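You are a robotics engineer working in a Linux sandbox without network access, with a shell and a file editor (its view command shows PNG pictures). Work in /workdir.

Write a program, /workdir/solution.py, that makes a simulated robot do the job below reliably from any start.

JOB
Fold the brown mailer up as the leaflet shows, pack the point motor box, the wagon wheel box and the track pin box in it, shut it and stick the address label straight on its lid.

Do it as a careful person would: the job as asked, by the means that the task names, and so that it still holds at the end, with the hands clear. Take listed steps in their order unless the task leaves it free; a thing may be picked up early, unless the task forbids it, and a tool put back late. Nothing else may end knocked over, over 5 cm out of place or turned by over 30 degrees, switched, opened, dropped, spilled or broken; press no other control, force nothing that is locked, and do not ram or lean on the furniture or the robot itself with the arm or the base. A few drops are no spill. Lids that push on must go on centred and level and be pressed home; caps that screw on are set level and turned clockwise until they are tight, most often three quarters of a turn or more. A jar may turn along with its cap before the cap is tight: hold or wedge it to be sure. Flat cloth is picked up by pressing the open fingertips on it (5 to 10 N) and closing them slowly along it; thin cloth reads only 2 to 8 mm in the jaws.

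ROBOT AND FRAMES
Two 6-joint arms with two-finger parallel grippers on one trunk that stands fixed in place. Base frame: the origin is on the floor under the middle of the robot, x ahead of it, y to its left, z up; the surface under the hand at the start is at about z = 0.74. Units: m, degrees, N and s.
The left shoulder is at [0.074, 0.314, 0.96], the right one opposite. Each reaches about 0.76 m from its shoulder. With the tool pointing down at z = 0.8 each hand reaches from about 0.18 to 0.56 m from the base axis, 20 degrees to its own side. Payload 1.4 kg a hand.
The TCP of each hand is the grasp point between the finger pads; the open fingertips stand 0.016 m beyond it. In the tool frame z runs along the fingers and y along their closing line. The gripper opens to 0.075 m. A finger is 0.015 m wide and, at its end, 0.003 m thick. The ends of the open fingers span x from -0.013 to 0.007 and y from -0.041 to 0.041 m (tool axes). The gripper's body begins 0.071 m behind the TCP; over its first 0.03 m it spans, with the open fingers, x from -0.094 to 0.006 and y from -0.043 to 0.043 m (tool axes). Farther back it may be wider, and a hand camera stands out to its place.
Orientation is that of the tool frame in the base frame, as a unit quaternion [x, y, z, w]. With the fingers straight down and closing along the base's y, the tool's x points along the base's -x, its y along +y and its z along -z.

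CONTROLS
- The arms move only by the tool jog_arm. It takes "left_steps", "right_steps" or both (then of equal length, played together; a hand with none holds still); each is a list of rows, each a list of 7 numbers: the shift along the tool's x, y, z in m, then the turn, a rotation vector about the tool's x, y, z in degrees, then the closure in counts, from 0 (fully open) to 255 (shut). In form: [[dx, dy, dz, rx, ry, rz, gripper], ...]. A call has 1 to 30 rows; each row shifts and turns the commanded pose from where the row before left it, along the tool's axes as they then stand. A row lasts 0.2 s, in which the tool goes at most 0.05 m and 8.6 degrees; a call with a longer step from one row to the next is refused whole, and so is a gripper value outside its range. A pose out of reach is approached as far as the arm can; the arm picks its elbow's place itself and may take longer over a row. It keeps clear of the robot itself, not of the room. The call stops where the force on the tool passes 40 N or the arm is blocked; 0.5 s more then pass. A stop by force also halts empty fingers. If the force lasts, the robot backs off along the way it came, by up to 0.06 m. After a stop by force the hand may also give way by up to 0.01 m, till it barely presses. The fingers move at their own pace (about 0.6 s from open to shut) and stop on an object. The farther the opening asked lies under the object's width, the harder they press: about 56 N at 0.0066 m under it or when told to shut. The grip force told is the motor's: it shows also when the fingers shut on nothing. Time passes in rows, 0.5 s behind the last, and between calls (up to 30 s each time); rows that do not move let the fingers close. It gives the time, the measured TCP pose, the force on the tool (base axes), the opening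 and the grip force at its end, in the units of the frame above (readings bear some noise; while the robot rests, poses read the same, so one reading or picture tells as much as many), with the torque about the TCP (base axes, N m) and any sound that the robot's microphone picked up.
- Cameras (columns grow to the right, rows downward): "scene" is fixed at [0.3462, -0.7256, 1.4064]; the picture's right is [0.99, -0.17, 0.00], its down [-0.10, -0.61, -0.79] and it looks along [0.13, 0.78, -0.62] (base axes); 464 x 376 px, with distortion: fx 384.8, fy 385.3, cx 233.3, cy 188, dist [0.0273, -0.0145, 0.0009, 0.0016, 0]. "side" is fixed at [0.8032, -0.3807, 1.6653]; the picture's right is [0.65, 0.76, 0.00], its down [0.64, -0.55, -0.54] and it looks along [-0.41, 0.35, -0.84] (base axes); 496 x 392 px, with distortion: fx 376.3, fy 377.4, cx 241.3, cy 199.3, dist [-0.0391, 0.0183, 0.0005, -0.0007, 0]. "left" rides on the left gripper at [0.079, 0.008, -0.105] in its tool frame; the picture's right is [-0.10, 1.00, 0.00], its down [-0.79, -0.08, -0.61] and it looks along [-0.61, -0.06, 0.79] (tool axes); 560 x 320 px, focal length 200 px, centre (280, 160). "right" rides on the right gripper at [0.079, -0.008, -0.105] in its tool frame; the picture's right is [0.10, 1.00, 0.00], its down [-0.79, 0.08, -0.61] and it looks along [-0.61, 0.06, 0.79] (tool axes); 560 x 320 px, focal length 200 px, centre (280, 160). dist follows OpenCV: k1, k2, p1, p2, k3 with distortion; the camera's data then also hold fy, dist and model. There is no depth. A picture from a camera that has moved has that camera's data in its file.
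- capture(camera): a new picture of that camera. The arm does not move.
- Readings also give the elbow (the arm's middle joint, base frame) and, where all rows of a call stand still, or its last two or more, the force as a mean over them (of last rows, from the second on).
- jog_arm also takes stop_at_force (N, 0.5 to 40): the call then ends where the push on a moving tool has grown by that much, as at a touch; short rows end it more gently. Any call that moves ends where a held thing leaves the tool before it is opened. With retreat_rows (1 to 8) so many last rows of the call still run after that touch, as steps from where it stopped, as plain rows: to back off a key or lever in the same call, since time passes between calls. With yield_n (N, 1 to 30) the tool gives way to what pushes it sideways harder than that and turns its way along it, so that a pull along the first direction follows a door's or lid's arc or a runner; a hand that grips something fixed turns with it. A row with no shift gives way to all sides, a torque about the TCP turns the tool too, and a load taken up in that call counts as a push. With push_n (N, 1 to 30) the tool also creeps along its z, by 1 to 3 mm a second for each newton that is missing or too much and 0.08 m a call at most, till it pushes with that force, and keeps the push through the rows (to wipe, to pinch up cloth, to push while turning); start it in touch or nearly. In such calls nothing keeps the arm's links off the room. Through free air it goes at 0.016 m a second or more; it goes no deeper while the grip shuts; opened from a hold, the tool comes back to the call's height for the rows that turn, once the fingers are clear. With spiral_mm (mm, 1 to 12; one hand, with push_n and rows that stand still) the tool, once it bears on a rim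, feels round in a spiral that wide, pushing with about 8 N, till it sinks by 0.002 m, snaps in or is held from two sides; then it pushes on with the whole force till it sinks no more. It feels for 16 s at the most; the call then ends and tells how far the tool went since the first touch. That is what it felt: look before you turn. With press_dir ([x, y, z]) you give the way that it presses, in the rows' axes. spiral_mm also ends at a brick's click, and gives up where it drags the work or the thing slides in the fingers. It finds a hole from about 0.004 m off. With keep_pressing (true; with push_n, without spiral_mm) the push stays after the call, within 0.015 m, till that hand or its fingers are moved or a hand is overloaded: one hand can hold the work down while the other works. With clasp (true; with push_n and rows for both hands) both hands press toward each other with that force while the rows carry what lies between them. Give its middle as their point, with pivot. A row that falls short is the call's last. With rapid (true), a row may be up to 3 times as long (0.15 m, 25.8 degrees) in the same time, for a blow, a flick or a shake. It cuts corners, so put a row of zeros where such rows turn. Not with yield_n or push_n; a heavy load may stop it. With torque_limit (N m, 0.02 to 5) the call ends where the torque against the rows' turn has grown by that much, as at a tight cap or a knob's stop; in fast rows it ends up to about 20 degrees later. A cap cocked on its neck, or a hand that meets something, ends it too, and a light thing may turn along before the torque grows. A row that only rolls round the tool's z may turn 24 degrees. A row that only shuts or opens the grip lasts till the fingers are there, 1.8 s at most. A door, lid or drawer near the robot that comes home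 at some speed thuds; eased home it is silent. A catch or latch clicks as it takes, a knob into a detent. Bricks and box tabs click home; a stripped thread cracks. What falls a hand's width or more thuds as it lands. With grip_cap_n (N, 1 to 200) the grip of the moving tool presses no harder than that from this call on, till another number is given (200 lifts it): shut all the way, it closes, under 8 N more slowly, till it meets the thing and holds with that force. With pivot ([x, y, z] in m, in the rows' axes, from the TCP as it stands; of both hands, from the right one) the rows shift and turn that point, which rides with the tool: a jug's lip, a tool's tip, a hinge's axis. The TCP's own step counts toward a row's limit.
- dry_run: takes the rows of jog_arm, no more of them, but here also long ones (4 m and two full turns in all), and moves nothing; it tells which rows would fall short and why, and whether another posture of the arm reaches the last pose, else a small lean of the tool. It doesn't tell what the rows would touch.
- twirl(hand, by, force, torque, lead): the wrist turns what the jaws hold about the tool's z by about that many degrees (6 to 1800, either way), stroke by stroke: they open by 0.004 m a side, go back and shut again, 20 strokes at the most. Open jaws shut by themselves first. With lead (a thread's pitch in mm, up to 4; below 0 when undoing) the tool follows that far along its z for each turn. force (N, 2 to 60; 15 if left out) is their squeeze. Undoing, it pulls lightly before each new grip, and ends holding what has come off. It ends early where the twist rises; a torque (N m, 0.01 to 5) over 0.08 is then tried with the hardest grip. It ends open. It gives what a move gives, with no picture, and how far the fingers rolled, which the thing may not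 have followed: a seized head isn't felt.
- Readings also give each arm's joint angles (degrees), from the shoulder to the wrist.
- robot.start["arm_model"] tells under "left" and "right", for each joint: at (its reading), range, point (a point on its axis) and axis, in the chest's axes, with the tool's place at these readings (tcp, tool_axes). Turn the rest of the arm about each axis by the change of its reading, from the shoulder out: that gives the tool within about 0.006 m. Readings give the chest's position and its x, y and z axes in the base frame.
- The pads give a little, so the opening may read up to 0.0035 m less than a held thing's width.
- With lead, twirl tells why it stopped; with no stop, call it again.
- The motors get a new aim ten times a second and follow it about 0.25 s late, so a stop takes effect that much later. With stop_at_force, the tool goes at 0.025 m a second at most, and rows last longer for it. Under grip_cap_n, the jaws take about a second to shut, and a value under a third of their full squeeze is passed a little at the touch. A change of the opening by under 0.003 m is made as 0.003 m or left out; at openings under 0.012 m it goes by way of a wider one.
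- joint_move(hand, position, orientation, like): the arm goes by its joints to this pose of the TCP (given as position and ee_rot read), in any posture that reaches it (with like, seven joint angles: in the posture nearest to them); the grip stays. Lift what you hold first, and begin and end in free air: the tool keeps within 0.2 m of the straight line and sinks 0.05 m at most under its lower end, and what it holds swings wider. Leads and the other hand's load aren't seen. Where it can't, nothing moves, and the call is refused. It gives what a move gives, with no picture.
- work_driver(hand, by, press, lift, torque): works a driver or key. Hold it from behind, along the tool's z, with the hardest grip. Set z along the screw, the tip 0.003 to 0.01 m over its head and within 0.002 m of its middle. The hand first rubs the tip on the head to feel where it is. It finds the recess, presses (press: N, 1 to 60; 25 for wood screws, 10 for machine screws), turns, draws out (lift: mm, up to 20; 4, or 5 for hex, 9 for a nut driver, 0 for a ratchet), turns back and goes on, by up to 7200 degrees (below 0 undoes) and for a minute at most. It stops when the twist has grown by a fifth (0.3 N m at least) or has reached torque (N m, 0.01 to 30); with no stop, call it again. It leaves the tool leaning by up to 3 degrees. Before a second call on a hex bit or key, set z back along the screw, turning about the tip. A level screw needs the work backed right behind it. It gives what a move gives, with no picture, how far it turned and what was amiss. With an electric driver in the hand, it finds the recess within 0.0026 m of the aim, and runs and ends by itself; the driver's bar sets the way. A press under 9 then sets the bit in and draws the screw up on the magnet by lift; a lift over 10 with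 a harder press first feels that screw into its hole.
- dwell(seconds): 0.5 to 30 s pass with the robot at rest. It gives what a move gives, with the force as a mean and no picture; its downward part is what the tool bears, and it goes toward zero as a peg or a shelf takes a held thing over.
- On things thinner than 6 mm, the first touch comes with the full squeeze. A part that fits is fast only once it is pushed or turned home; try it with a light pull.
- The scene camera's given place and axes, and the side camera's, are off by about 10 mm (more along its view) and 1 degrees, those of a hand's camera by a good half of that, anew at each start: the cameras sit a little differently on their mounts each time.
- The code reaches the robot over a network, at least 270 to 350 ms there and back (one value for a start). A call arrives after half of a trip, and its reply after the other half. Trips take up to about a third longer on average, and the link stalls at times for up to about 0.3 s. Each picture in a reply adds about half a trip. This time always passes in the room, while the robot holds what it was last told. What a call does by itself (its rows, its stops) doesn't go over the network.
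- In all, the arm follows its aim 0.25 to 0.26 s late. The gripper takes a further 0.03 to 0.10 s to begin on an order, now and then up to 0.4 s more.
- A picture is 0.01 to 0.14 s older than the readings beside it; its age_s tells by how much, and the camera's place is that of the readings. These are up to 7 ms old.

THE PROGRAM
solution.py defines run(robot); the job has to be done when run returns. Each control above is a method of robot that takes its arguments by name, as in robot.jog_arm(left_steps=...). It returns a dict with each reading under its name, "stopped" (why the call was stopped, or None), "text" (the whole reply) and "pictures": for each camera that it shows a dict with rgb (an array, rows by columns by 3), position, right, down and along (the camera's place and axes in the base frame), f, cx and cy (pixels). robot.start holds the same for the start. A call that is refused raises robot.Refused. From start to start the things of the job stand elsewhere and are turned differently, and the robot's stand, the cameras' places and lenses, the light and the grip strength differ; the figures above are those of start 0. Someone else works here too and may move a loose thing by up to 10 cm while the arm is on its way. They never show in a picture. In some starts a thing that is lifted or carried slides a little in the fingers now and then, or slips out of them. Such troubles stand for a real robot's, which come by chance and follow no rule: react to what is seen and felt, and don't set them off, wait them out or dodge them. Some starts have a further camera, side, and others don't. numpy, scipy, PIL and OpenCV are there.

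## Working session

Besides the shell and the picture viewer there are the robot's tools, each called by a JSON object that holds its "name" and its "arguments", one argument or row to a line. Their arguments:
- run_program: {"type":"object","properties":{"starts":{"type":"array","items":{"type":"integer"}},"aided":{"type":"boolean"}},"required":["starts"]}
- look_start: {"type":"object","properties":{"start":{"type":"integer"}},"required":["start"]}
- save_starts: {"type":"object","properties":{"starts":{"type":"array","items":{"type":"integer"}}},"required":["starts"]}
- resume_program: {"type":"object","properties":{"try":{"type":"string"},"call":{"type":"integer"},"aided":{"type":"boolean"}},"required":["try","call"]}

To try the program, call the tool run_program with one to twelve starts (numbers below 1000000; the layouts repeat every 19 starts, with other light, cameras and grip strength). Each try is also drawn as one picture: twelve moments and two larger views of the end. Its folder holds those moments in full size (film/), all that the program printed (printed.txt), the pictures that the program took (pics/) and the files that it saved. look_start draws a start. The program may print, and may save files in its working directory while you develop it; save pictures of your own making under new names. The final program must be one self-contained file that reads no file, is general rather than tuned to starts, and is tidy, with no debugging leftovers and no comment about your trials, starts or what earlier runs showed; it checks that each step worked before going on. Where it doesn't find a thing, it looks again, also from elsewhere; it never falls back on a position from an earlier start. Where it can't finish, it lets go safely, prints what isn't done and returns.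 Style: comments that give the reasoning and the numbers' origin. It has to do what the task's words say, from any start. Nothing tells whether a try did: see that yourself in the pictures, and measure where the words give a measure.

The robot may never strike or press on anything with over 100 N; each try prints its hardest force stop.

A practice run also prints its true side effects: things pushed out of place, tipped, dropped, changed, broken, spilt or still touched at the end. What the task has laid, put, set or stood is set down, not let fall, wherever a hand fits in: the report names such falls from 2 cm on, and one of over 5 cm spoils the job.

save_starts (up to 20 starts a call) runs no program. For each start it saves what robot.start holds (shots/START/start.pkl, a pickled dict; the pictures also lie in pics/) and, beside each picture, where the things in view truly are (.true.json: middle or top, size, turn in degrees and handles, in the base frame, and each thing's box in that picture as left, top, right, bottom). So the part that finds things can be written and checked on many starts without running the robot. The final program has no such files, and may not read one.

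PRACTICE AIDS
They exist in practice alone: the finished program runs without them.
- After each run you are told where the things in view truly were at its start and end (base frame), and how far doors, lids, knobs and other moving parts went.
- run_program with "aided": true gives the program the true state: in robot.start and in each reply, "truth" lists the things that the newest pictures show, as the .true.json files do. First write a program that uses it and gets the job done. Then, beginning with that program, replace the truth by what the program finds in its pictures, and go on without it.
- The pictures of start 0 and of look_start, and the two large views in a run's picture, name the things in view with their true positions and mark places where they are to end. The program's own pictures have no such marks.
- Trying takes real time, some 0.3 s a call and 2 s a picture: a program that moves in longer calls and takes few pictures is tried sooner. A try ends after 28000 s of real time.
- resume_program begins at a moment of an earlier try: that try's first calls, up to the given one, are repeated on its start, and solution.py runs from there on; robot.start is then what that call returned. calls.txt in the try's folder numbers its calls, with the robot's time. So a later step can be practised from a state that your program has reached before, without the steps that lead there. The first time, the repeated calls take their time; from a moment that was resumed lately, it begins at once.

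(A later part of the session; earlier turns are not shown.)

```bash
cd /workdir; cat src/c_mailer.py src/e_room.py dev.py solution.py
```

```text
# ---------------------------------------------------------------- the mailer

# The mailer's frame lies on the table under the middle of its floor: x runs from the front wall
# to the lid, y to the left. The blank's measures are taken from pictures of it lying flat.
CARD = 3.0
HALF_X, HALF_Y = 56.5, 93.3         # the floor, crease to crease
WALL = 73.2                         # height of a wall, crease to crease
EAR_Y, LID_Y, LID = 90.0, 82.0, 110.0
STRIP, INNER = 6.8, 71.0            # the top and the inner leaf of a side wall


def mirrored(half):
    return half + [(x, -y) for x, y in half[::-1]]


def blank():
    """Panels as name: (parent, point on the crease, crease axis, convex outline), parents first."""
    mid, back, top = CARD / 2, HALF_X + WALL, HALF_Y + WALL
    panels = {"floor": (None, None, None, mirrored([(-HALF_X, HALF_Y), (HALF_X, HALF_Y)])),
              "front": ("floor", (-HALF_X, 0, mid), (0, 1, 0), mirrored([(-129.1, EAR_Y), (-HALF_X, EAR_Y)])),
              "back": ("floor", (HALF_X, 0, mid), (0, -1, 0), mirrored([(HALF_X, EAR_Y), (back, EAR_Y)])),
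              "lid": ("back", (back, 0, mid), (0, -1, 0), mirrored([(back, LID_Y), (back + LID, LID_Y)])),
              "tuck": ("lid", (back + LID, 0, mid), (0, -1, 0),
                       mirrored([(back + LID, 77.4), (290, 77.4), (302.6, 72.3), (307.9, 59.5)]))}
    ear = [(60.5, EAR_Y), (60.5, 142.1), (111.5, 142.1), (126.3, 118), (127.3, EAR_Y)]
    wing = [(133, LID_Y), (138, 100), (151, 121.5), (165, 134.5), (181, 146), (211, 146), (234, LID_Y)]
    for hand, s in SIDE.items():
        for name, parent, y, outline in (
                ("front ear", "front", EAR_Y, [(-x, y) for x, y in ear]),
                ("back ear", "back", EAR_Y, ear),
                ("outer", "floor", HALF_Y, [(-58, HALF_Y), (-58, top), (58, top), (58, HALF_Y)]),
                ("top", hand + " outer", top, [(-53, top), (-53, top + STRIP), (53, top + STRIP), (53, top)]),
                ("inner", hand + " top", top + STRIP, [(-52.7, top + STRIP), (-51.8, top + STRIP + INNER),
                                                       (51.8, top + STRIP + INNER), (52.7, top + STRIP)]),
                ("wing", "lid", LID_Y, wing)):
            panels[f"{hand} {name}"] = (parent, (0, s * y, mid), (s, 0, 0), [(a, s * b) for a, b in outline])
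    # Outlines run anticlockwise, so that an edge's outward normal lies to its right.
    return {n: (p, None if c is None else np.array(c, float), a,
                cv2.convexHull(np.array(o, np.float32))[:, 0].astype(float)) for n, (p, c, a, o) in panels.items()}


PANELS = blank()
CREASES = [n for n in PANELS if n != "floor"]
SLABS = {n: Solid([np.array([(*p, z) for p in panel[3] for z in (0, CARD)])]) for n, panel in PANELS.items()}


def unfold(angles):
    """Pose of every panel in the mailer's frame, from a dict of crease angles (flat where none is given)."""
    poses = {}
    for name, (parent, point, axis, _) in PANELS.items():
        poses[name] = np.eye(4) if parent is None else poses[parent] @ about(point, axis, angles.get(name, 0.0))
    return poses


# ---------------------------------------------------------------- keeping clear

# The stand that carries the arms, measured in the fixed cameras' pictures; it overhangs the table.
STAND = Solid([block((-100, 170), (-430, 430), (850, 880))], 25)


class Posture:
    """An arm at given joint readings, with what is needed to measure its room."""

    def __init__(self, arm, q=None, opening=None):
        self.q = arm.aim_q if q is None else q
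        self.tool = arm.true(self.q)
        self.solids = hand_solids(int(round(arm.grip if opening is None else opening)))
        self.balls, self.radii = arm.links(self.q)

    def from_body(self, solid, T, first=0):
        """Room between a solid and all of the arm but its fingers."""
        links = solid.distance(carry(inverse(T), self.balls[first:])) - self.radii[first:]
        return min(links.min(), clearance(self.solids[1], self.tool, solid, T))

    def from_fingers(self, solid, T):
        return clearance(self.solids[0], self.tool, solid, T)

    def from_arm(self, other):
        links = np.linalg.norm(self.balls[:, None] - other.balls, axis=2) - self.radii[:, None] - other.radii
        mine = [min(self.from_body(s, other.tool), self.from_fingers(s, other.tool)) for s in other.solids]
        theirs = [(s.distance(carry(inverse(self.tool), other.balls)) - other.radii).min() for s in self.solids]
        return min(links.min(), *mine, *theirs)

    def room(self, things, other=None):
        """Room to everything, by name; a name that starts with "fingers" is the fingers' room."""
        lowest = [carry(self.tool, s.points)[:, 2].min() for s in self.solids]
        out = {"fingers table": lowest[0] - TABLE, "table": min(lowest[1], (self.balls[:, 2] - self.radii).min()) - TABLE,
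               "stand": min(self.from_body(STAND, np.eye(4), 8), self.from_fingers(STAND, np.eye(4)))}
        for name, (solid, T) in things.items():
            out[name], out["fingers " + name] = self.from_body(solid, T), self.from_fingers(solid, T)
        if other:
            out["other arm"] = self.from_arm(other)
        return out


def other_hand(hand):
    return HANDS[hand == "left"]


def panels_of(mailer):
    return {name: (SLABS[name], T) for name, T in zip(PANELS, mailer.panels())}


def route(arm, goal, opening, things, other, margin=18.0):
    """Joint readings that lead through free air from where the arm is to the goal's, or None.

    The stops on offer lie up, back and aside from both ends, on the arm's own side, and at random
    near those. The shortest way over them is tried, and a leg that is not free is struck out.
    """
    def room(q):
        return np.array(list(Posture(arm, q, opening).room(things, other).values()))

    def far(a, b):
        return abs(a - b) @ [1, 1, 0.8, 0.4, 0.3, 0.2]      # about 8 mm of the hand's way a unit

    ends = [(q, room(q)) for q in (arm.aim_q, goal)]
    # The robot guards itself against its stand and its other arm, so there the margin only has to spare a refusal.
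    margin = np.array([{"stand": 5, "other arm": 10}.get(n, margin) for n in Posture(arm).room(things, other)])

    def fits(q):
        """Near its ends a route may be as tight as they are; from there the margin grows."""
        return (room(q) >= np.min([margin] + [np.minimum(r, r / 2) - 2 + 0.5 * far(q, end) for end, r in ends], axis=0)).all()

    @cache
    def free(i, k):
        count = int(np.ceil(max(far(stops[i], stops[k]) / 2.5, 1)))
        return all(fits(stops[i] + (stops[k] - stops[i]) * n / count) for n in sorted(range(1, count), key=lambda n: -(n & -n)))

    def offers():
        """More and more stops: none, then the likely ones, then random ones."""
        yield []
        poses = [pose(distance * unit(way)) @ arm.true(q) for q, _ in ends for distance in (45, 130)
                 for way in (UP, -arm.true(q)[:3, 2], (-1, arm.side, 1), (0, arm.side, 0.2))]
        yield ([arm.solve(T, ends[i // 8][0])[0] for i, T in enumerate(poses)]
               + [arm.reach(tool((x, y * arm.side, 940), (20, 0)))[0] for x, y in ((320, 240), (340, 400), (480, 420))])
        for _ in range(4):
            yield [np.clip(stops[i] + dice.normal(0, [10, 10, 12, 18, 18, 30]), arm.low(), arm.high())
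                   for i in dice.integers(len(stops), size=25)]

    stops, dice = [arm.aim_q, goal], np.random.default_rng(0)
    for offer in offers():
        stops += filter(fits, offer)
        cost = (far(np.array(stops)[:, None], np.array(stops)) + 5) ** 2    # short legs are likelier to be free
        while (before := dijkstra(cost, indices=1, return_predecessors=True)[1])[0] > 0:
            way = [0]
            while way[-1] != 1:
                way.append(before[way[-1]])
            blocked = next((leg for leg in zip(way, way[1:]) if not free(*sorted(leg))), None)
            if not blocked:
                for i in range(len(way) - 2, 0, -1):
                    if free(*sorted((way[i - 1], way[i + 1]))):
                        del way[i]
                return [stops[i] for i in way[1:]]
            cost[blocked] = cost[blocked[::-1]] = 0
    return None
"""dev helpers: loads src/*.py into one namespace, records calls, checkpoints"""
import glob, pickle, time, os, sys, traceback, types
lib=types.ModuleType('lib'); sys.modules['lib']=lib
for _f in sorted(glob.glob('/workdir/src/*.py')): exec(compile(open(_f).read(),_f,'exec'),lib.__dict__)
from lib import *
np.set_printoptions(precision=1,suppress=True,linewidth=170)
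class Rec:
    def __init__(s,robot):
        s.r=robot; s.start=robot.start; s.Refused=robot.Refused; s.log=[('start',{},robot.start)]; s.f=open('log.txt','w'); s.n=0; s.T={}; s.snaps=[]
    def __getattr__(s,n):
        if n.startswith('__'): raise AttributeError(n)
        def f(**k):
            r=getattr(s.r,n)(**k); s.log.append((n,k,r)); s.n+=1
            if n=='capture':
                for t in r.get('truth',[]): s.T[t['name'].replace('brown mailer ','')]=dict(t,n=s.n)
            if r.get('stopped'): s.p('   STOP',s.n,r['stopped'][:110])
            for key in r:
                if 'sound' in key or 'hear' in key or 'reach' in key: s.p('   NOTE',s.n,key[:30],r[key])
            return r
        return f
    def save(s): pickle.dump(s.log,open('log.pkl','wb'))
    def p(s,*a): print(*[round(float(x),1) if isinstance(x,(float,np.floating)) else x for x in a],file=s.f,flush=True)
    def truth(s,since=0):
        short=lambda n:''.join(w[0] for w in n.split()[:-1]).upper()+n.split()[-1]
        out=[f"{short(n)}={t['now']:.0f}" for n,t in s.T.items() if 'now' in t and t['n']>since and abs(t['now'])>0.9]
        m=s.T.get('brown mailer')
        if m and m['n']>since: out.append(f"M={[round(c*1000) for c in m['centre']]},{m['yaw']+90:.0f},t{m['tilt']}")
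        return ' '.join(out)
    def snap(s,tag,cams=('scene','side'),keep=None):
        n=s.n
        for c in cams:
            im=s.capture(camera=c)['pictures'][c]
            if keep is None or c in keep: s.snaps.append((tag,c,im))
        s.p(f'[{s.n}]',tag,s.truth(n))
    def check(s,tag,obj):
        rig=obj['rig']; rb=rig.robot; rig.robot=None
        pickle.dump((s.n,obj),open(f'ck_{tag}.pkl','wb')); rig.robot=rb; s.p('CHECK',tag,s.n)
    def resume(s,path):
        s.n,obj=pickle.load(open(path,'rb')); obj['rig'].robot=s; return obj
def sheet(snaps,centre,path,cols=4,size=300,span=400):
    tiles=[]
    for tag,c,im in snaps:
        v=View(im);rgb=(255*(v.rgb/255.)**0.75).astype(np.uint8)
        if c in('scene','side'):
            u=v.pixels(np.array([centre]))[0];r=span/2*v.f[0]/v.depth(centre);k=size/2/r
            t=cv2.warpAffine(rgb,np.array([[k,0,size/2-k*u[0]],[0,k,size/2-k*u[1]]]),(size,size),flags=cv2.INTER_CUBIC)
        else:
            t=cv2.resize(rgb[::-1,::-1][:,120:440],(size,size),interpolation=cv2.INTER_AREA)
        cv2.putText(t,tag,(3,14),0,0.5,(255,255,0),1);tiles.append(t)
    if not tiles: return
    while len(tiles)%cols: tiles.append(0*tiles[0])
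    cv2.imwrite(path,np.vstack([np.hstack(tiles[i:i+cols]) for i in range(0,len(tiles),cols)])[...,::-1])
def runner(body,robot,centre=(390,-15,780),**k):
    b=Rec(robot)
    try: body(b)
    except Exception: b.p(traceback.format_exc())
    finally:
        b.save(); sheet(b.snaps,np.array(getattr(b,'__dict__').get('centre',centre),float),'sheet.png',**k)
        os.system('cp log.txt /workdir/v/log.txt; cp sheet.png /workdir/v/sheet.png 2>/dev/null')
def start_cal(b):
    o=b.resume('/workdir/runs/005_start0/ck_cal.pkl')
    for a in o['rig'].arms.values(): a.errors[20]-=2
    return o
def stater(b,rig,F):
    def st(tag,h='left',on=TIP,cams=None,keep=()):
        a=rig.arms[h]; n=b.n
        for c in cams or (h,'side','scene'):
            im=b.capture(camera=c)['pictures'][c]
            if c in keep: b.snaps.append((tag,c,im))
        b.p(f'[{b.n}]',tag,carry(inverse(F)@a.now(),on),a.force,f'w{a.opening:.0f}',b.truth(n))
    return st
SHELF=Solid([block((-100,170),(-430,430),(850,880))],25)
def room(arm,q,op,M=None,other=None,things=()):
    """clearances by name; other=(arm,q,op)"""
    T=arm.true(q); fing,body=hand_solids(int(round(op))); c,r=arm.links(q); out={}
    out['table']=min(carry(T,body.points)[:,2].min(),(c[:,2]-r).min())-TABLE
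    out['ftable']=carry(T,fing.points)[:,2].min()-TABLE
    sol=[('shelf',SHELF,np.eye(4))]+list(things)
    if M is not None: sol+=[(n,SLABS[n],P) for n,P in zip(PANELS,M.panels())]
    for n,s,P in sol:
        k=8 if n=='shelf' else 0
        out['f:'+n]=clearance(fing,T,s,P); out[n]=min(clearance(body,T,s,P),(s.distance(carry(inverse(P),c[k:]))-r[k:]).min())
    if other:
        a2,q2,op2=other; T2=a2.true(q2); s2=hand_solids(int(round(op2))); c2,r2=a2.links(q2)
        out['other']=min(*[clearance(a,T,b,T2) for a in (fing,body) for b in s2],(np.linalg.norm(c[:,None]-c2,axis=2)-r[:,None]-r2).min(),
            *[(b.distance(carry(inverse(T2),c))-r).min() for b in s2],*[(b.distance(carry(inverse(T),c2))-r2).min() for b in (fing,body)])
    return out
def report(tag,arm,T,op,M=None,other=None,things=(),lim=12,q0=None):
    q,miss=arm.reach(T) if q0 is None else arm.solve(T,q0)
    r=room(arm,q,op,M,other,things)
    print(tag,f'miss {miss:.0f}' if miss>1 else '',np.round(q).astype(int),' '.join(f'{k}={v:.0f}' for k,v in sorted(r.items(),key=lambda x:x[1]) if v<lim))
    return q
def offline():
    class R: start=pickle.load(open('/workdir/shots/0/start.pkl','rb'))
    return Rig(R)
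def fork(point,roll=0,pitch=0,facing=0,on=TIP):
    R=turn((0,0,facing))@turn((roll,0,0))@turn((0,-pitch,0))@np.diag([-1.,1,-1])
    return pose(np.asarray(point,float)-R@np.asarray(on,float),R)
import sys; sys.path.insert(0,'/workdir')
from ops import *
def body(b):
    o=b.resume('/workdir/runs/061_start0/ck_packed.pkl'); s=Ops(b,o); rig=s.rig; h='left'
    s.wings(); s.sync(); s.park('right'); b.check('wings',o)
    s.tuck_bend(); s.sync(); b.check('bent',o)
def run(robot): runner(body,robot,centre=(420,-15,820),size=330,span=380,cols=3)
if __name__=='__main__': body(Dry())
```

```bash
cd /workdir; cat ops.py
```

```text
from dev import *
import itertools
TN={'front wall':'front','back wall':'back','lid':'lid','tuck flap':'tuck','tuck':'tuck','lid tuck':'tuck'}
for _h in HANDS: TN.update({f'{_h} front ear':f'{_h} front ear',f'{_h} back ear':f'{_h} back ear',f'{_h} outer wall':f'{_h} outer',f'{_h} wall top':f'{_h} top',f'{_h} inner wall':f'{_h} inner',f'{_h} lid wing':f'{_h} wing'})
def tight(r,lim=12): return ' '.join(f'{k}={v:.0f}' for k,v in sorted(r.items(),key=lambda x:x[1]) if v<lim)
class Ops:
    def __init__(s,b,o):
        s.b=b; s.o=o; s.rig=o['rig']; s.F=o.get('F',o['M'].frame); s.z0=1.2; s.A=o.setdefault('A',{}); s.things={}
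        s.dry=isinstance(b,Dry); s.worst={}
        if s.dry: s.rig.play=s.fake; s.rig.note=lambda r:None
    def fake(s,paths,**k):
        for i in range(max(map(len,paths.values()))):
            for h,p in paths.items():
                a=s.rig.arms[h]; a.q,a.grip=p[min(i,len(p)-1)]; a.aim_q=a.q; a.opening=a.grip; a.command=a.read=a.chain(a.q)[0]; a.force=np.zeros(3)
            for h in paths:
                for n,v in s.room(h).items():
                    if n!='fingers table': s.worst[n]=min(v,s.worst.get(n,99))
    def expect(s,**A):
        if s.dry: s.A.update({k.replace('_',' '):v for k,v in A.items()})
    def st(s,tag,h,on=TIP,cams=None,keep=()):
        if s.dry: print(tag,tight(s.worst,8).replace('fingers ','f:')); s.worst={}; return
        stater(s.b,s.rig,s.F)(tag,h,on,cams or (h,),keep); s.angles()
    def angles(s):
        for n,t in s.b.T.items():
            if 'now' in t: s.A[TN[n]]=t['now']
    def world(s): return {**panels_of(Mailer(s.F,s.A)),**s.things}
    def room(s,h,T=None,w=None,A=None,q0=None):
        a=s.rig.arms[h]; q,miss=(a.aim_q,0) if T is None else a.reach(T) if q0 is None else a.solve(T,q0)
        r=Posture(a,q,w).room({**panels_of(Mailer(s.F,{**s.A,**(A or {})})),**s.things},Posture(s.rig.arms[other_hand(h)]))
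        if miss>1: r['MISS']=-miss
        return r
    def travel(s,h,T,w=None):
        a=s.rig.arms[h]; q,miss=a.reach(T); assert miss<15,f'travel miss {miss}'
        w=a.grip if w is None else w
        way=route(a,q,max(w,a.grip),s.world(),Posture(s.rig.arms[other_hand(h)]))
        assert way,'no route '+tight(s.room(h,T,w),25)+' | '+tight(s.room(h),25)+f'{a.aim_q} {q}'
        r=s.rig.play({h:s.rig.thin(a,[(p,w) for p in way])}); assert not r,r
    def W(s,h,T,f,on=TIP,G=None): return s.rig.arms[h].pressing(T,(s.F if G is None else G)[:3,:3]@f,on)
    def park(s,h,w=None): s.travel(h,tool((320,380*SIDE[h],950)),w)
    def postures(s,h,keys,w):
        a=s.rig.arms[h]; q=a.reach(keys[0])[0]; out=[]
        for T in keys: q=a.solve(T,q)[0]; out.append(Posture(a,q,w))
        return out
    def hold(s,h,spots,f=(0,0,-28),against=(),A=()):
        k=SIDE[h]; a=s.rig.arms[h]; res=[]; ws=[s.world()]+[{**panels_of(Mailer(s.F,{**s.A,**x}))} for x in A]
        for (x,y),lx,ly,fa in itertools.product(spots,(-5,5,15),(5,15,25,40),(0,30,60,90)):
            T=s.F@tool((x,y,3),(lx,-k*ly),-k*fa); q,m=a.reach(T)
            if m>1: continue
            q0=a.aim_q; a.aim_q=q; Ps=[Posture(a,q,0),Posture(a,a.solve(s.W(h,T,f),q)[0],0)]; a.aim_q=q0
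            r={}
            for w in ws:
                for n,v in Ps[0].room(w).items():
                    if not(n.startswith('fingers') and (n=='fingers table' or abs(w[n[8:]][1][2,2]-1)<.01)): r[n]=min(v,r.get(n,99))
            r['other']=min([P.from_arm(p) for p in against for P in Ps],default=99)
            res.append((min(*r.values(),30)-ly/20,x,y,lx,ly,fa,tight(r,25)))
        best=max(res); s.b.p('hold',h,*best); _,x,y,lx,ly,fa,_=best
        T=lambda z:s.F@tool((x,y,z),(lx,-k*ly),-k*fa)
        s.travel(h,T(15),0); s.rig.settle(h); s.rig.go(h,s.W(h,T(4.5),(0,0,-8)),s.W(h,T(4.5),f),speed=30)
    def lift(s,h,dz=25):
        a=s.rig.arms[h]; s.rig.go(h,a.now(),pose((0,0,dz))@a.now(),slack=30)
    def both(s,L,R,speed=60,**k):
        p={h:s.rig.plan(h,keys,speed) for h,keys in zip(HANDS,(L,R))}; return s.rig.play(p,**k)
    def slide(s,goal,spots=((30,80),(30,-80)),lean=(15,15)):
        rig=s.rig; arms=[rig.arms[h] for h in HANDS]
        T=lambda F,h,z:F@tool((*spots[HANDS.index(h)],z),(lean[0],-SIDE[h]*lean[1]),0)
        for h in HANDS: s.travel(h,T(s.F,h,15),0); rig.settle(h)
        s.both(*[[T(s.F,h,2.5)] for h in HANDS],speed=20)
        for h in HANDS: s.st('down',h)
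        z=[carry(inverse(s.F)@a.now(),TIP) for a in arms]; aim=[T(s.F,h,2.5) for h in HANDS]
        want=[carry(goal,p) for p in z]
        for i in range(3):
            miss=[(w-carry(a.now(),TIP))*(1,1,0) for w,a in zip(want,arms)]
            if max(map(np.linalg.norm,miss))<1.5: break
            aim=[pose(m)@t for m,t in zip(miss,aim)]
            s.both(*[[t] for t in aim],speed=50)
        s.both(*[[a.now(),pose((0,0,25))@a.now()] for a in arms]); s.st('up','left',cams=('side',)); s.F=goal; s.sync()
    def peel(s,h,G,k,r,top=40,f=10,w=50,pitch=0,l=10,name=None,slow=False):
        """G: frame on the crease; the flap lies toward k*y"""
        rig=s.rig; ON=np.array([3,w/2*k,16.])
        P=lambda y,z,l=l: G@fork((0,k*y,z),-k*l,pitch,0,ON)
        W=lambda T,fy,fz: s.W(h,T,(0,k*fy,fz),ON,G)
        s.travel(h,P(r+7,12),w); rig.settle(h)
        rig.go(h,W(P(r+6,1),0,-9),speed=20,on=ON)
        z0=carry(inverse(G)@rig.arms[h].now(),ON)[2]+0.13*rig.arms[h].force[2]
        rig.go(h,W(P(r,z0),-f,-9),speed=30,on=ON)
        A=lambda a,f=f,t=1: W(P(r*cosd(a),z0+r*sind(a),l+a*.15),-f*cosd(a)-t*sind(a),-f*sind(a)+t*cosd(a))
        rig.go(h,A(0,t=0),A(3),speed=10,on=ON); rig.go(h,*[A(a) for a in np.linspace(7,top,4)],speed=25,on=ON); s.st('peel',h,ON)
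        if slow: rig.go(h,A(top/2,t=0),A(2,6,0),P(r+10,12),speed=25,on=ON)
        else: rig.go(h,A(top-12,3),P(r+15,r*sind(top-12)+5),speed=40,on=ON)
        s.st('  off',h,ON)
    def fold(s,h,G,k,r,top=170,w=50,wait=1,f=2,r1=None,pitch=(0,0)):
        rig=s.rig; ON=np.array([3,w/2*k,16.]); r1=r1 or r-12
        P=lambda y,z,l,p=pitch[0]: G@fork((0,k*y,z+s.z0),-k*l,p,0,ON)
        def B(a):
            u=np.interp(a,(0,30,60),(r-6,r-10,r1))
            return s.W(h,P(u*cosd(a)+1.5*sind(a),1.5+u*sind(a)-1.5*cosd(a),np.interp(a,(0,60,150),(30,25,0)),np.interp(a,(0,150),pitch)),(0,-k*sind(a)*f,cosd(a)*f),ON,G)
        s.travel(h,P(r+10,15,28),w); rig.go(h,P(r+8,1,28),P(r-6,1,28),on=ON,speed=60)
        rig.go(h,*[B(a) for a in np.linspace(20,top,11)],on=ON,speed=60); rig.note(s.b.dwell(seconds=wait)); s.st('fold',h,ON)
        rig.go(h,*[B(a) for a in np.linspace(top,.6*top-20,5)],on=ON,speed=80); T=rig.arms[h].true(rig.arms[h].aim_q)
        rig.go(h,pose((0,0,60))@T,slack=20); s.st('  off',h,ON)
    def sync(s):
        if s.dry: return s.F
        m=s.b.T['brown mailer']; F0=s.o['M'].frame
        s.F=s.o['F']=level(F0[0,3]+m['centre'][0]*1000-381,F0[1,3]+m['centre'][1]*1000+15,yaw_of(F0)+m['yaw']+89); return s.F
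class Off(Ops):
    def __init__(s,F,A=None):
        s.rig=offline(); s.F=F; s.A=A or {}; s.things={}
    def put(s,h,T,w=0):
        a=s.rig.arms[h]; a.aim_q,m=a.reach(T); a.grip=w; return m
class Dry:
    n=0
    def p(s,*a): print(*a)
    def resume(s,path): return pickle.load(open(path,'rb'))[1]
    def __getattr__(s,n): return lambda *a,**k:None
def nip(s,h,G,k,r,top=26,w=75,N=24,N1=14,pitch=0,verbose=False,back=.4,zlow=-1,over=1,name=None):
    rig=s.rig; a=rig.arms[h]; OUT=np.array([3,k*w/2,16.]); IN=np.array([3,-k*(w/2+1.5),16.]); l0=np.degrees(3/w); out=[]
    def pr(t):
        if verbose and not s.dry:
            s.b.capture(camera=h); T=inverse(G)@a.now(); ww=a.opening
            s.b.p('   ',t,'out',carry(T,(3,k*ww/2,16))[1:]*(k,1),'in',carry(T,(3,-k*ww/2,16))[1:]*(k,1),G[:3,:3].T@a.force*(1,k,1),'w',ww,'g',rig.reply.get(h+'_grasp_force'),np.array(rig.reply[h+'_moment'])*10,' '.join(x for x in s.b.truth(s.b.n-1).split() if 'ear' not in x and 'Bw' not in x))
    P=lambda u,z,l: G@fork((0,k*u,z),-k*l,pitch,0,OUT)
    s.travel(h,P(r+6,12,6),w); rig.settle(h)
    rig.go(h,P(r+6,zlow,6),P(r-over,zlow,6),speed=20,on=OUT); pr('in')
    T0=P(r-over,1.2,l0); mid=.8*IN+.2*OUT
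    rig.go(h,s.W(h,T0,(0,0,-8),OUT*.5+IN*.5),s.W(h,T0,(0,0,-N),mid),speed=25); pr('press')
    for sq in (6,9,12,15):
        rig.grasp(h,w-sq)
        if s.dry or rig.reply[h+'_grasp_force']>4.5: break
    pr('squeeze')
    if not s.dry: out=[f'w{a.opening:.1f}',f"g{rig.reply.get(h+'_grasp_force'):.0f}"]
    c=carry(T0,IN); R=lambda t:s.W(h,about(c,G[:3,0],k*t)@T0,(0,0,-np.interp(t,(0,14),(N,N1))),IN)
    if verbose: rig.go(h,R(0),speed=25,on=IN,slack=25); pr(0); rig.go(h,R(6),speed=25,on=IN,slack=25); pr(6)
    rig.go(h,*[R(t) for t in np.linspace(0,top,4)[1:]],speed=25,on=IN,slack=25); pr(top)
    if name and not s.dry: s.b.capture(camera=h); s.angles(); out+=[f'w{a.opening:.1f}',f"g{rig.reply.get(h+'_grasp_force'):.0f}",'>',round(sum(s.A.get(n,0) for n in name))]
    rig.go(h,R(top*back),speed=25,on=IN,slack=25); pr('back')
    rig.grasp(h,min(75,w+4)); T=a.now(); rig.go(h,T,pose(G[:3,1]*k*4+(0,0,6))@T,pose(G[:3,1]*k*6+(0,0,25))@T,speed=40,slack=25)
    if not name: s.st('off',h)
    return out
Ops.nip=nip
def fold_path(G,k,r,a0,top,w,l0,l1,pitch):
    """poses of the hand whose outer pad carries the flap from a0 to top"""
    d=np.clip((r*sind(a0)-1)/cosd(l0),6,14)
    def B(a,out=0):
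        l=np.interp(a,(90-l0,max(top,100)),(l0,l1)); p=np.interp(a,(20,110),pitch); flat=a>90-l0
        u=(r-np.interp(a,(90-l0,110-l0),(d,max(d,13))) if flat else r)+out
        return G@fork((0,k*(u*cosd(a)+1.5*sind(a)),2.7+u*sind(a)-1.5*cosd(a)),-k*l,p,0,(3,k*w/2,16 if flat else 16-d))
    return B,d
def fold(s,h,G,k,r,a0,top=170,w=50,wait=1,f=2,l0=35,l1=0,pitch=(0,0),verbose=()):
    rig=s.rig; ON=np.array([3,w/2*k,16.]); B,d=fold_path(G,k,r,a0,top,w,l0,l1,pitch)
    a0=max(a0,np.degrees((d*cosd(l0)+.5)/r))
    C=lambda a,f=f:s.W(h,B(a),(0,-k*(sind(a)*f+cosd(a)*(a<60)),cosd(a)*f),ON,G)
    o=lambda y,z:pose(G[:3,:3]@(0,k*y,z))@B(a0)
    s.travel(h,o(14,12),w); rig.settle(h); rig.go(h,o(10,0),o(0,0),on=ON,speed=50)
    at=a0
    for t in (*verbose,top):
        rig.go(h,*[C(a) for a in np.linspace(at,t,2+int((t-at)/14))[1:]],on=ON,speed=60); at=t
        if t==top:
            for _ in range(3):
                a=rig.arms[h]; miss=carry(B(top),ON)-carry(a.now(),ON); rig.go(h,pose(miss)@a.true(a.aim_q),on=ON,speed=30)
        s.st(f'fold{t}',h,ON)
    rig.go(h,*[C(a,0) for a in np.linspace(top,.6*top-22,5)],on=ON,speed=80); T=rig.arms[h].true(rig.arms[h].aim_q)
    rig.go(h,pose(G[:3,:3]@(0,k*5,40))@T,slack=20); s.st('  off',h,ON)
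Ops.fold=fold
def ear_grip(s,h,back,pitch,at=(104,36),ear=90):
    k=SIDE[h]; U=unfold({'back':back,h+' back ear':ear})[h+' back ear']
    return s.F@fork(carry(U,(at[0],k*(90+at[1]),1.5))+(0,0,1.2),0,pitch,0,(3,0,7))
Ops.ear_grip=ear_grip
def wall_stroke(s,h,a0,a1,a2,p1,at=(95,36),grip=True,down=1.0):
    """rigid ear grip at wall a0, turn to a1 (hand pitch p1), back to a2"""
    rig=s.rig; ON=np.array([3,0,7.]); E=lambda a,dz=0:pose((0,0,-dz))@s.ear_grip(h,a,p1-a1+a,at)
    if grip:
        rig.go(h,E(a0),on=ON); rig.settle(h); rig.grasp(h,0); s.st('grip',h,ON)
    rig.go(h,*[E(a,down) for a in np.linspace(a0,a1,8)[1:]],on=ON,speed=50); s.st(f'back{a1}',h,ON,cams=(h,'side'))
    if a2 is not None:
        rig.go(h,*[E(a,down) for a in np.linspace(a1,a2,5)[1:]],on=ON,speed=50); rig.grasp(h,14); s.expect(back=a2)
    return E
Ops.wall_stroke=wall_stroke
def curl_keys(s,h,top=162,hgt=38,r=52.1,pitch=42):
    k=SIDE[h]; U=s.F@unfold({'front':s.A['front']})['front']; R=turn((0,0,-k*pitch))@np.array([(0,k,0),(0,0,k),(1,0,0)],float).T
    def P(c,n,w=45,up=0): return U@pose(np.array((-56.5-hgt-up,k*(90+c),1.5+n))-R@(-2,k*w/2,16),R),w
    n=r*sind(top)+1.5
    return P,[P(34,-26),P(38,-8),P(36,14),P(24,30),P(0,39),P(-20,39),P(-36,39)],P(r*cosd(top)-1,n,n+1.5)
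def curl(s,h,**kw):
    rig=s.rig; P,arc,end=curl_keys(s,h,**kw)
    s.travel(h,*P(34,-26,up=45)); rig.go(h,*arc[:3],speed=70); s.st('ear20',h); rig.go(h,*arc[3:5],speed=70); s.st('ear90',h); rig.go(h,*arc[5:],speed=70); s.st('ear133',h)
    rig.go(h,end,speed=30); rig.note(s.b.dwell(seconds=1)); s.st('pinch',h,keep=(h,))
    rig.go(h,arc[6],arc[5],arc[4],P(18,39),P(18,39,up=45),speed=60); s.expect(**{h+' front ear':90}); s.st('off',h,keep=(h,))
Ops.curl=curl
def chain_at(h,a,t,r,X,z=1.5):
    k=SIDE[h]; U=unfold({h+' outer':a,h+' top':t/2,h+' inner':t/2})[h+' inner']
    return carry(U,(X,k*(173.1+r),z))+UP*1.2
def side_lift(s,h,X=-15,l=32,w=30,pitch=18,top=90):
    rig=s.rig; k=SIDE[h]; F=s.F; ON=np.array([3,k*w/2,16.])
    P=lambda y,z:F@fork((X,k*y,z),-k*l,0,0,ON)
    E=lambda a,t,d:F@fork(chain_at(h,a,t,71,X,0),-k*l,0,0,ON-(0,0,d))
    G=lambda a,t,p=pitch:F@fork(chain_at(h,a,t,71-20,X),-k*(90-a-t),p,0)
    s.travel(h,P(256,14),w); rig.settle(h); rig.go(h,P(252,1.5),P(238.5,1.5),on=ON,speed=50)
    rig.go(h,E(0,16,9),E(3,26,11),E(6,38,15),G(10,80-l,0),speed=50); s.st('under',h,ON); rig.grasp(h,0); s.st('pinch',h)
    keys=[G(*x) for x in ((20,42,5),(40,30,12),(60,24),(75,20),(top,16))]
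    rig.go(h,*keys,speed=70,slack=15); s.st('raised',h,cams=(h,'side'))
    rig.go(h,G(75,18),G(60,20),G(48,22),speed=80); rig.grasp(h,25); rig.go(h,G(48,22)@pose((0,0,-35))); s.expect(**{h+' outer':47,h+' top':10,h+' inner':10}); s.st('free',h)
Ops.side_lift=side_lift
def roll_key(s,h,a,t,l,X=-15,pitch=20,r=55,w=None):
    k=SIDE[h]; A=chain_at(h,a,t,r,X,-1 if t>60 else -3)
    w=min(75,(95.5-k*A[1])/cosd(l)) if w is None else w
    return s.F@fork(A,-k*l,pitch,0,(3,-k*w/2,16)),w
Ops.roll_key=roll_key
def side_roll(s,h,pitch=25,X=-13):
    rig=s.rig; K=lambda a,t,l,r=52,w=None:s.roll_key(h,a,t,l,r=r,w=w,pitch=pitch,X=X)
    s.A.update({h+' outer':40,h+' top':7,h+' inner':14}); T,w=K(27,14,48,30,45); s.travel(h,pose(s.F[:3,1]*SIDE[h]*25)@T,w); rig.go(h,T); s.st('start',h,cams=('side',))
    rig.go(h,K(45,20,50,26,60),K(65,22,50,26,75),K(85,25,50,30,75),K(90,30,50,45,75),K(90,35,48,58,75),speed=60); s.st('35',h)
    rig.go(h,K(90,55,38,62,75),K(90,75,26,64,75),K(90,95,16,65),K(90,115,12,66),speed=60); s.st('115',h)
    rig.go(h,K(90,135,8,66),K(90,150,4,66),speed=50); s.st('150',h)
    rig.go(h,K(90,165,0,64),speed=30); s.st('165',h); rig.go(h,K(90,173,0,61),speed=30); s.st('173',h); rig.go(h,K(90,180,0,59),speed=30); s.st('180',h)
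    s.expect(**{h+' outer':90,h+' top':90,h+' inner':90})
Ops.side_roll=side_roll
def twist_key(s,h,a,aw=None,hgt=47,r=37):
    k=SIDE[h]; n=h+' front ear'; U=s.F@unfold({'front':aw or s.A['front'],n:a})[n]; R=np.array([(0,-k,0),(0,0,-k),(1,0,0)],float).T
    return pose((0,0,1.2))@U@pose(np.array((-56.5-hgt,k*(90+r),1.5))-R@TIP,R)
def twist(s,h,top=162,a0=12):
    rig=s.rig; aw=s.A['front']; K=lambda a:twist_key(s,h,a,aw)
    T=K(a0).copy(); T[:3,3]=twist_key(s,h,s.A.get(h+' front ear',0),aw,r=34)[:3,3]
    s.travel(h,T@pose((0,0,-45)),50); rig.settle(h); rig.go(h,T,(K(a0),12),speed=50); rig.grasp(h,0); s.st('grip',h)
    rig.go(h,*[K(a) for a in np.linspace(a0,90,7)[1:]]); s.st('ear90',h)
    rig.go(h,*[K(a) for a in np.linspace(90,top,7)[1:]]); rig.note(s.b.dwell(seconds=1)); s.st('top',h,keep=(h,))
    rig.go(h,*[K(a) for a in np.linspace(top,90,7)[1:]]); rig.grasp(h,16); rig.go(h,K(90)@pose((0,0,-45))); s.expect(**{h+' front ear':90}); s.st('off',h,keep=(h,))
Ops.twist=twist
def drag(s,h,goal,y=20):
    rig=s.rig; k=SIDE[h]; U=unfold({'front':s.A['front']})['front']; R=np.array([(0,k,0),(0,0,k),(1,0,0)],float).T
    K=lambda F:pose((0,0,1.2))@F@U@pose(np.array((-56.5-48,k*y,1.5))-R@TIP,R)
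    s.travel(h,K(s.F)@pose((0,0,-45)),30); rig.settle(h); rig.go(h,K(s.F)); rig.grasp(h,0); s.st('grip',h)
    rig.go(h,K(goal),speed=70); rig.settle(h); rig.grasp(h,20); s.F=goal; rig.go(h,K(goal)@pose((0,0,-45))); s.st('dragged',h); s.sync()
Ops.drag=drag

def wall_key(s,h,F=None,z=40,X=-13,pitch=25):
    return (s.F if F is None else F)@fork((X,SIDE[h]*89.9,z),0,pitch,0)
Ops.wall_key=wall_key
TRAY={'front':89.5,'back':90,**{f'{h} {n}':90 for h in HANDS for n in ('front ear','back ear','outer','top','inner')}}
def inplane(U,point,d,cam):
    z=unit(np.array(d,float)); x=np.array(cam,float); x=unit(x-z*(x@z)); R=np.array([x,np.cross(z,x),z]).T
    return pose((0,0,1.2))@U@pose(np.array(point,float)-R@TIP,R)
def wing_key(s,h,phi,a,g=32,u=62,v=38):
    k=SIDE[h]; U=s.F@unfold({'back':90,'lid':phi,h+' wing':a})[h+' wing']
    return inplane(U,(129.7+u,k*(82+v),1.5),(-cosd(g),-k*sind(g),0),(-sind(g),k*cosd(g),0))
def tuck_key(s,h,phi,t,beta,cam=1,v=42,y=58):
    k=SIDE[h]; U=s.F@unfold({'back':90,'lid':phi,'tuck':t})['tuck']
    return inplane(U,(239.7+v,k*y,1.5),(-cosd(beta),-k*sind(beta),0),cam*np.array((sind(beta),-k*cosd(beta),0)))
Ops.wing_key=wing_key; Ops.tuck_key=tuck_key
CORNER=np.array([8,0,16.])
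def pack(s,name,size,c,yaw,y,push=None,pitch=34):
    rig=s.rig; h='left'; L,Wd,H=size; off=(pitch-34)*1.5-1
    G=fork((off,0,2.5),0,pitch,0,CORNER); B=level(c[0],c[1],yaw,746)
    s.travel(h,pose((0,0,50))@B@G,min(75,Wd+22)); rig.settle(h); rig.go(h,B@G); rig.settle(h); rig.grasp(h,Wd-6); s.st('grip',h)
    rig.go(h,pose((0,0,60))@B@G); P=lambda z:s.F@level(6,y,0,3+1.2+z)@G
    s.travel(h,P(85)); rig.settle(h); rig.go(h,P(10)); rig.settle(h); rig.go(h,P(-1.5),speed=30); s.st('down',h); rig.grasp(h,Wd+6)
    Q=lambda y,z:s.F@fork((5,y,7+z),0,34,0,CORNER)
    if push: rig.go(h,P(24),(P(24),0),Q(push[0],24),Q(push[0],0)); rig.go(h,Q(push[1],0),speed=50); rig.go(h,Q(push[0],0),Q(push[0],85))
    else: rig.go(h,P(85))
    s.st('packed',h)
    if not s.dry: s.b.p('    ',name,carry(inverse(s.F),np.array(s.b.T[name]['centre'])*1000),s.b.T[name]['yaw'])
Ops.pack=pack
def wings(s,top=44,**kw):
    rig=s.rig; kw={'g':33,'u':62,'v':43,**kw}; K=lambda h,phi,a:s.wing_key(h,phi,a,**kw)
    for h in HANDS:
        s.travel(h,K(h,0,0)@pose((0,0,-45)),30); rig.settle(h); rig.go(h,K(h,0,0))
    rig.play({h:[(rig.arms[h].aim_q,0)] for h in HANDS}); s.st('gripped','left')
    def run(way):
        rig.play({h:[(rig.arms[h].solve(K(h,*x),rig.arms[h].aim_q)[0],0) for x in way] for h in HANDS}) if 0 else None
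        P={h:[] for h in HANDS}
        for h in HANDS:
            q=rig.arms[h].aim_q
            for x in way: q=rig.arms[h].solve(K(h,*x),q)[0]; P[h].append((q,0))
        rig.play(P); s.expect(lid=way[-1][0],left_wing=way[-1][1],right_wing=way[-1][1])
    run([(0,a) for a in np.linspace(0,90.5,20)[1:]]); s.st('wings','left',cams=HANDS)
    run([(p,90.5) for p in np.linspace(0,28,10)[1:]]); s.st('lid28','left',cams=HANDS)
    run([(p,np.interp(p,(28,top),(90.5,90))) for p in np.linspace(28,top,7)[1:]]); s.st('lid46','left',cams=HANDS+('side',),keep=('side',))
    rig.play({h:[(rig.arms[h].aim_q,14)] for h in HANDS}); s.st('open','left',cams=HANDS)
    s.both(*[[K(h,top,92)@pose((0,0,-45))] for h in HANDS],speed=80); s.st('free','left',cams=HANDS+('side',),keep=('side',))
Ops.wings=wings
def move(s,h,goal):
    rig=s.rig; s.travel(h,s.wall_key(h,z=100,pitch=30),24); rig.settle(h); rig.go(h,s.wall_key(h,pitch=30)); rig.grasp(h,0); s.F=goal
    rig.go(h,s.wall_key(h,pitch=30),speed=60); rig.settle(h); rig.grasp(h,22); rig.go(h,s.wall_key(h,z=100,pitch=30)); s.st('moved',h); s.sync()
Ops.move=move
def tuck_bend(s,h='left',phi1=34,t1=50):
    rig=s.rig; K=lambda phi,t:s.tuck_key(h,phi,t,0,-1,v=44,y=20); phi=s.A['lid']; t0=s.A['tuck']
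    s.travel(h,K(phi,t0)@pose((0,0,-45)),40); rig.settle(h); rig.go(h,K(phi,t0)); rig.grasp(h,0); s.st('grip',h)
    rig.go(h,*[K(phi+(phi1-phi)*x,t1*x) for x in np.linspace(0,1,6)[1:]],speed=70,slack=20); s.st('bent',h,cams=(h,'side'),keep=('side',))
    rig.go(h,*[K(phi1+(42-phi1)*x,t1-25*x) for x in (.5,1)],speed=70); rig.grasp(h,25); s.expect(lid=42,tuck=25); rig.go(h,K(42,25)@pose((0,0,-40)),slack=20); s.st('free',h,cams=(h,'side'))
def vee_key(s,h,phi,t,lean,v=52,y=10,w=None,u=None):
    U=unfold({'back':90,'lid':phi,'tuck':t}); A=carry(U['tuck'],(239.7+v,y,-1))+UP*1.2; n=U['lid'][:3,2]; c=carry(U['lid'],(239.7,y,-1))+UP*1.2
    e=np.array([cosd(lean),0,sind(lean)]); w=min(75,(c-A)@n/(e@n)) if w is None else w; k=SIDE[h]
    R=turn((0,-lean,0))@turn((0,0,-90*k))@np.diag([-1.,1,-1])
    return s.F@pose(A-R@(3,-k*w/2,16),R),w
Ops.tuck_bend=tuck_bend; Ops.vee_key=vee_key
```

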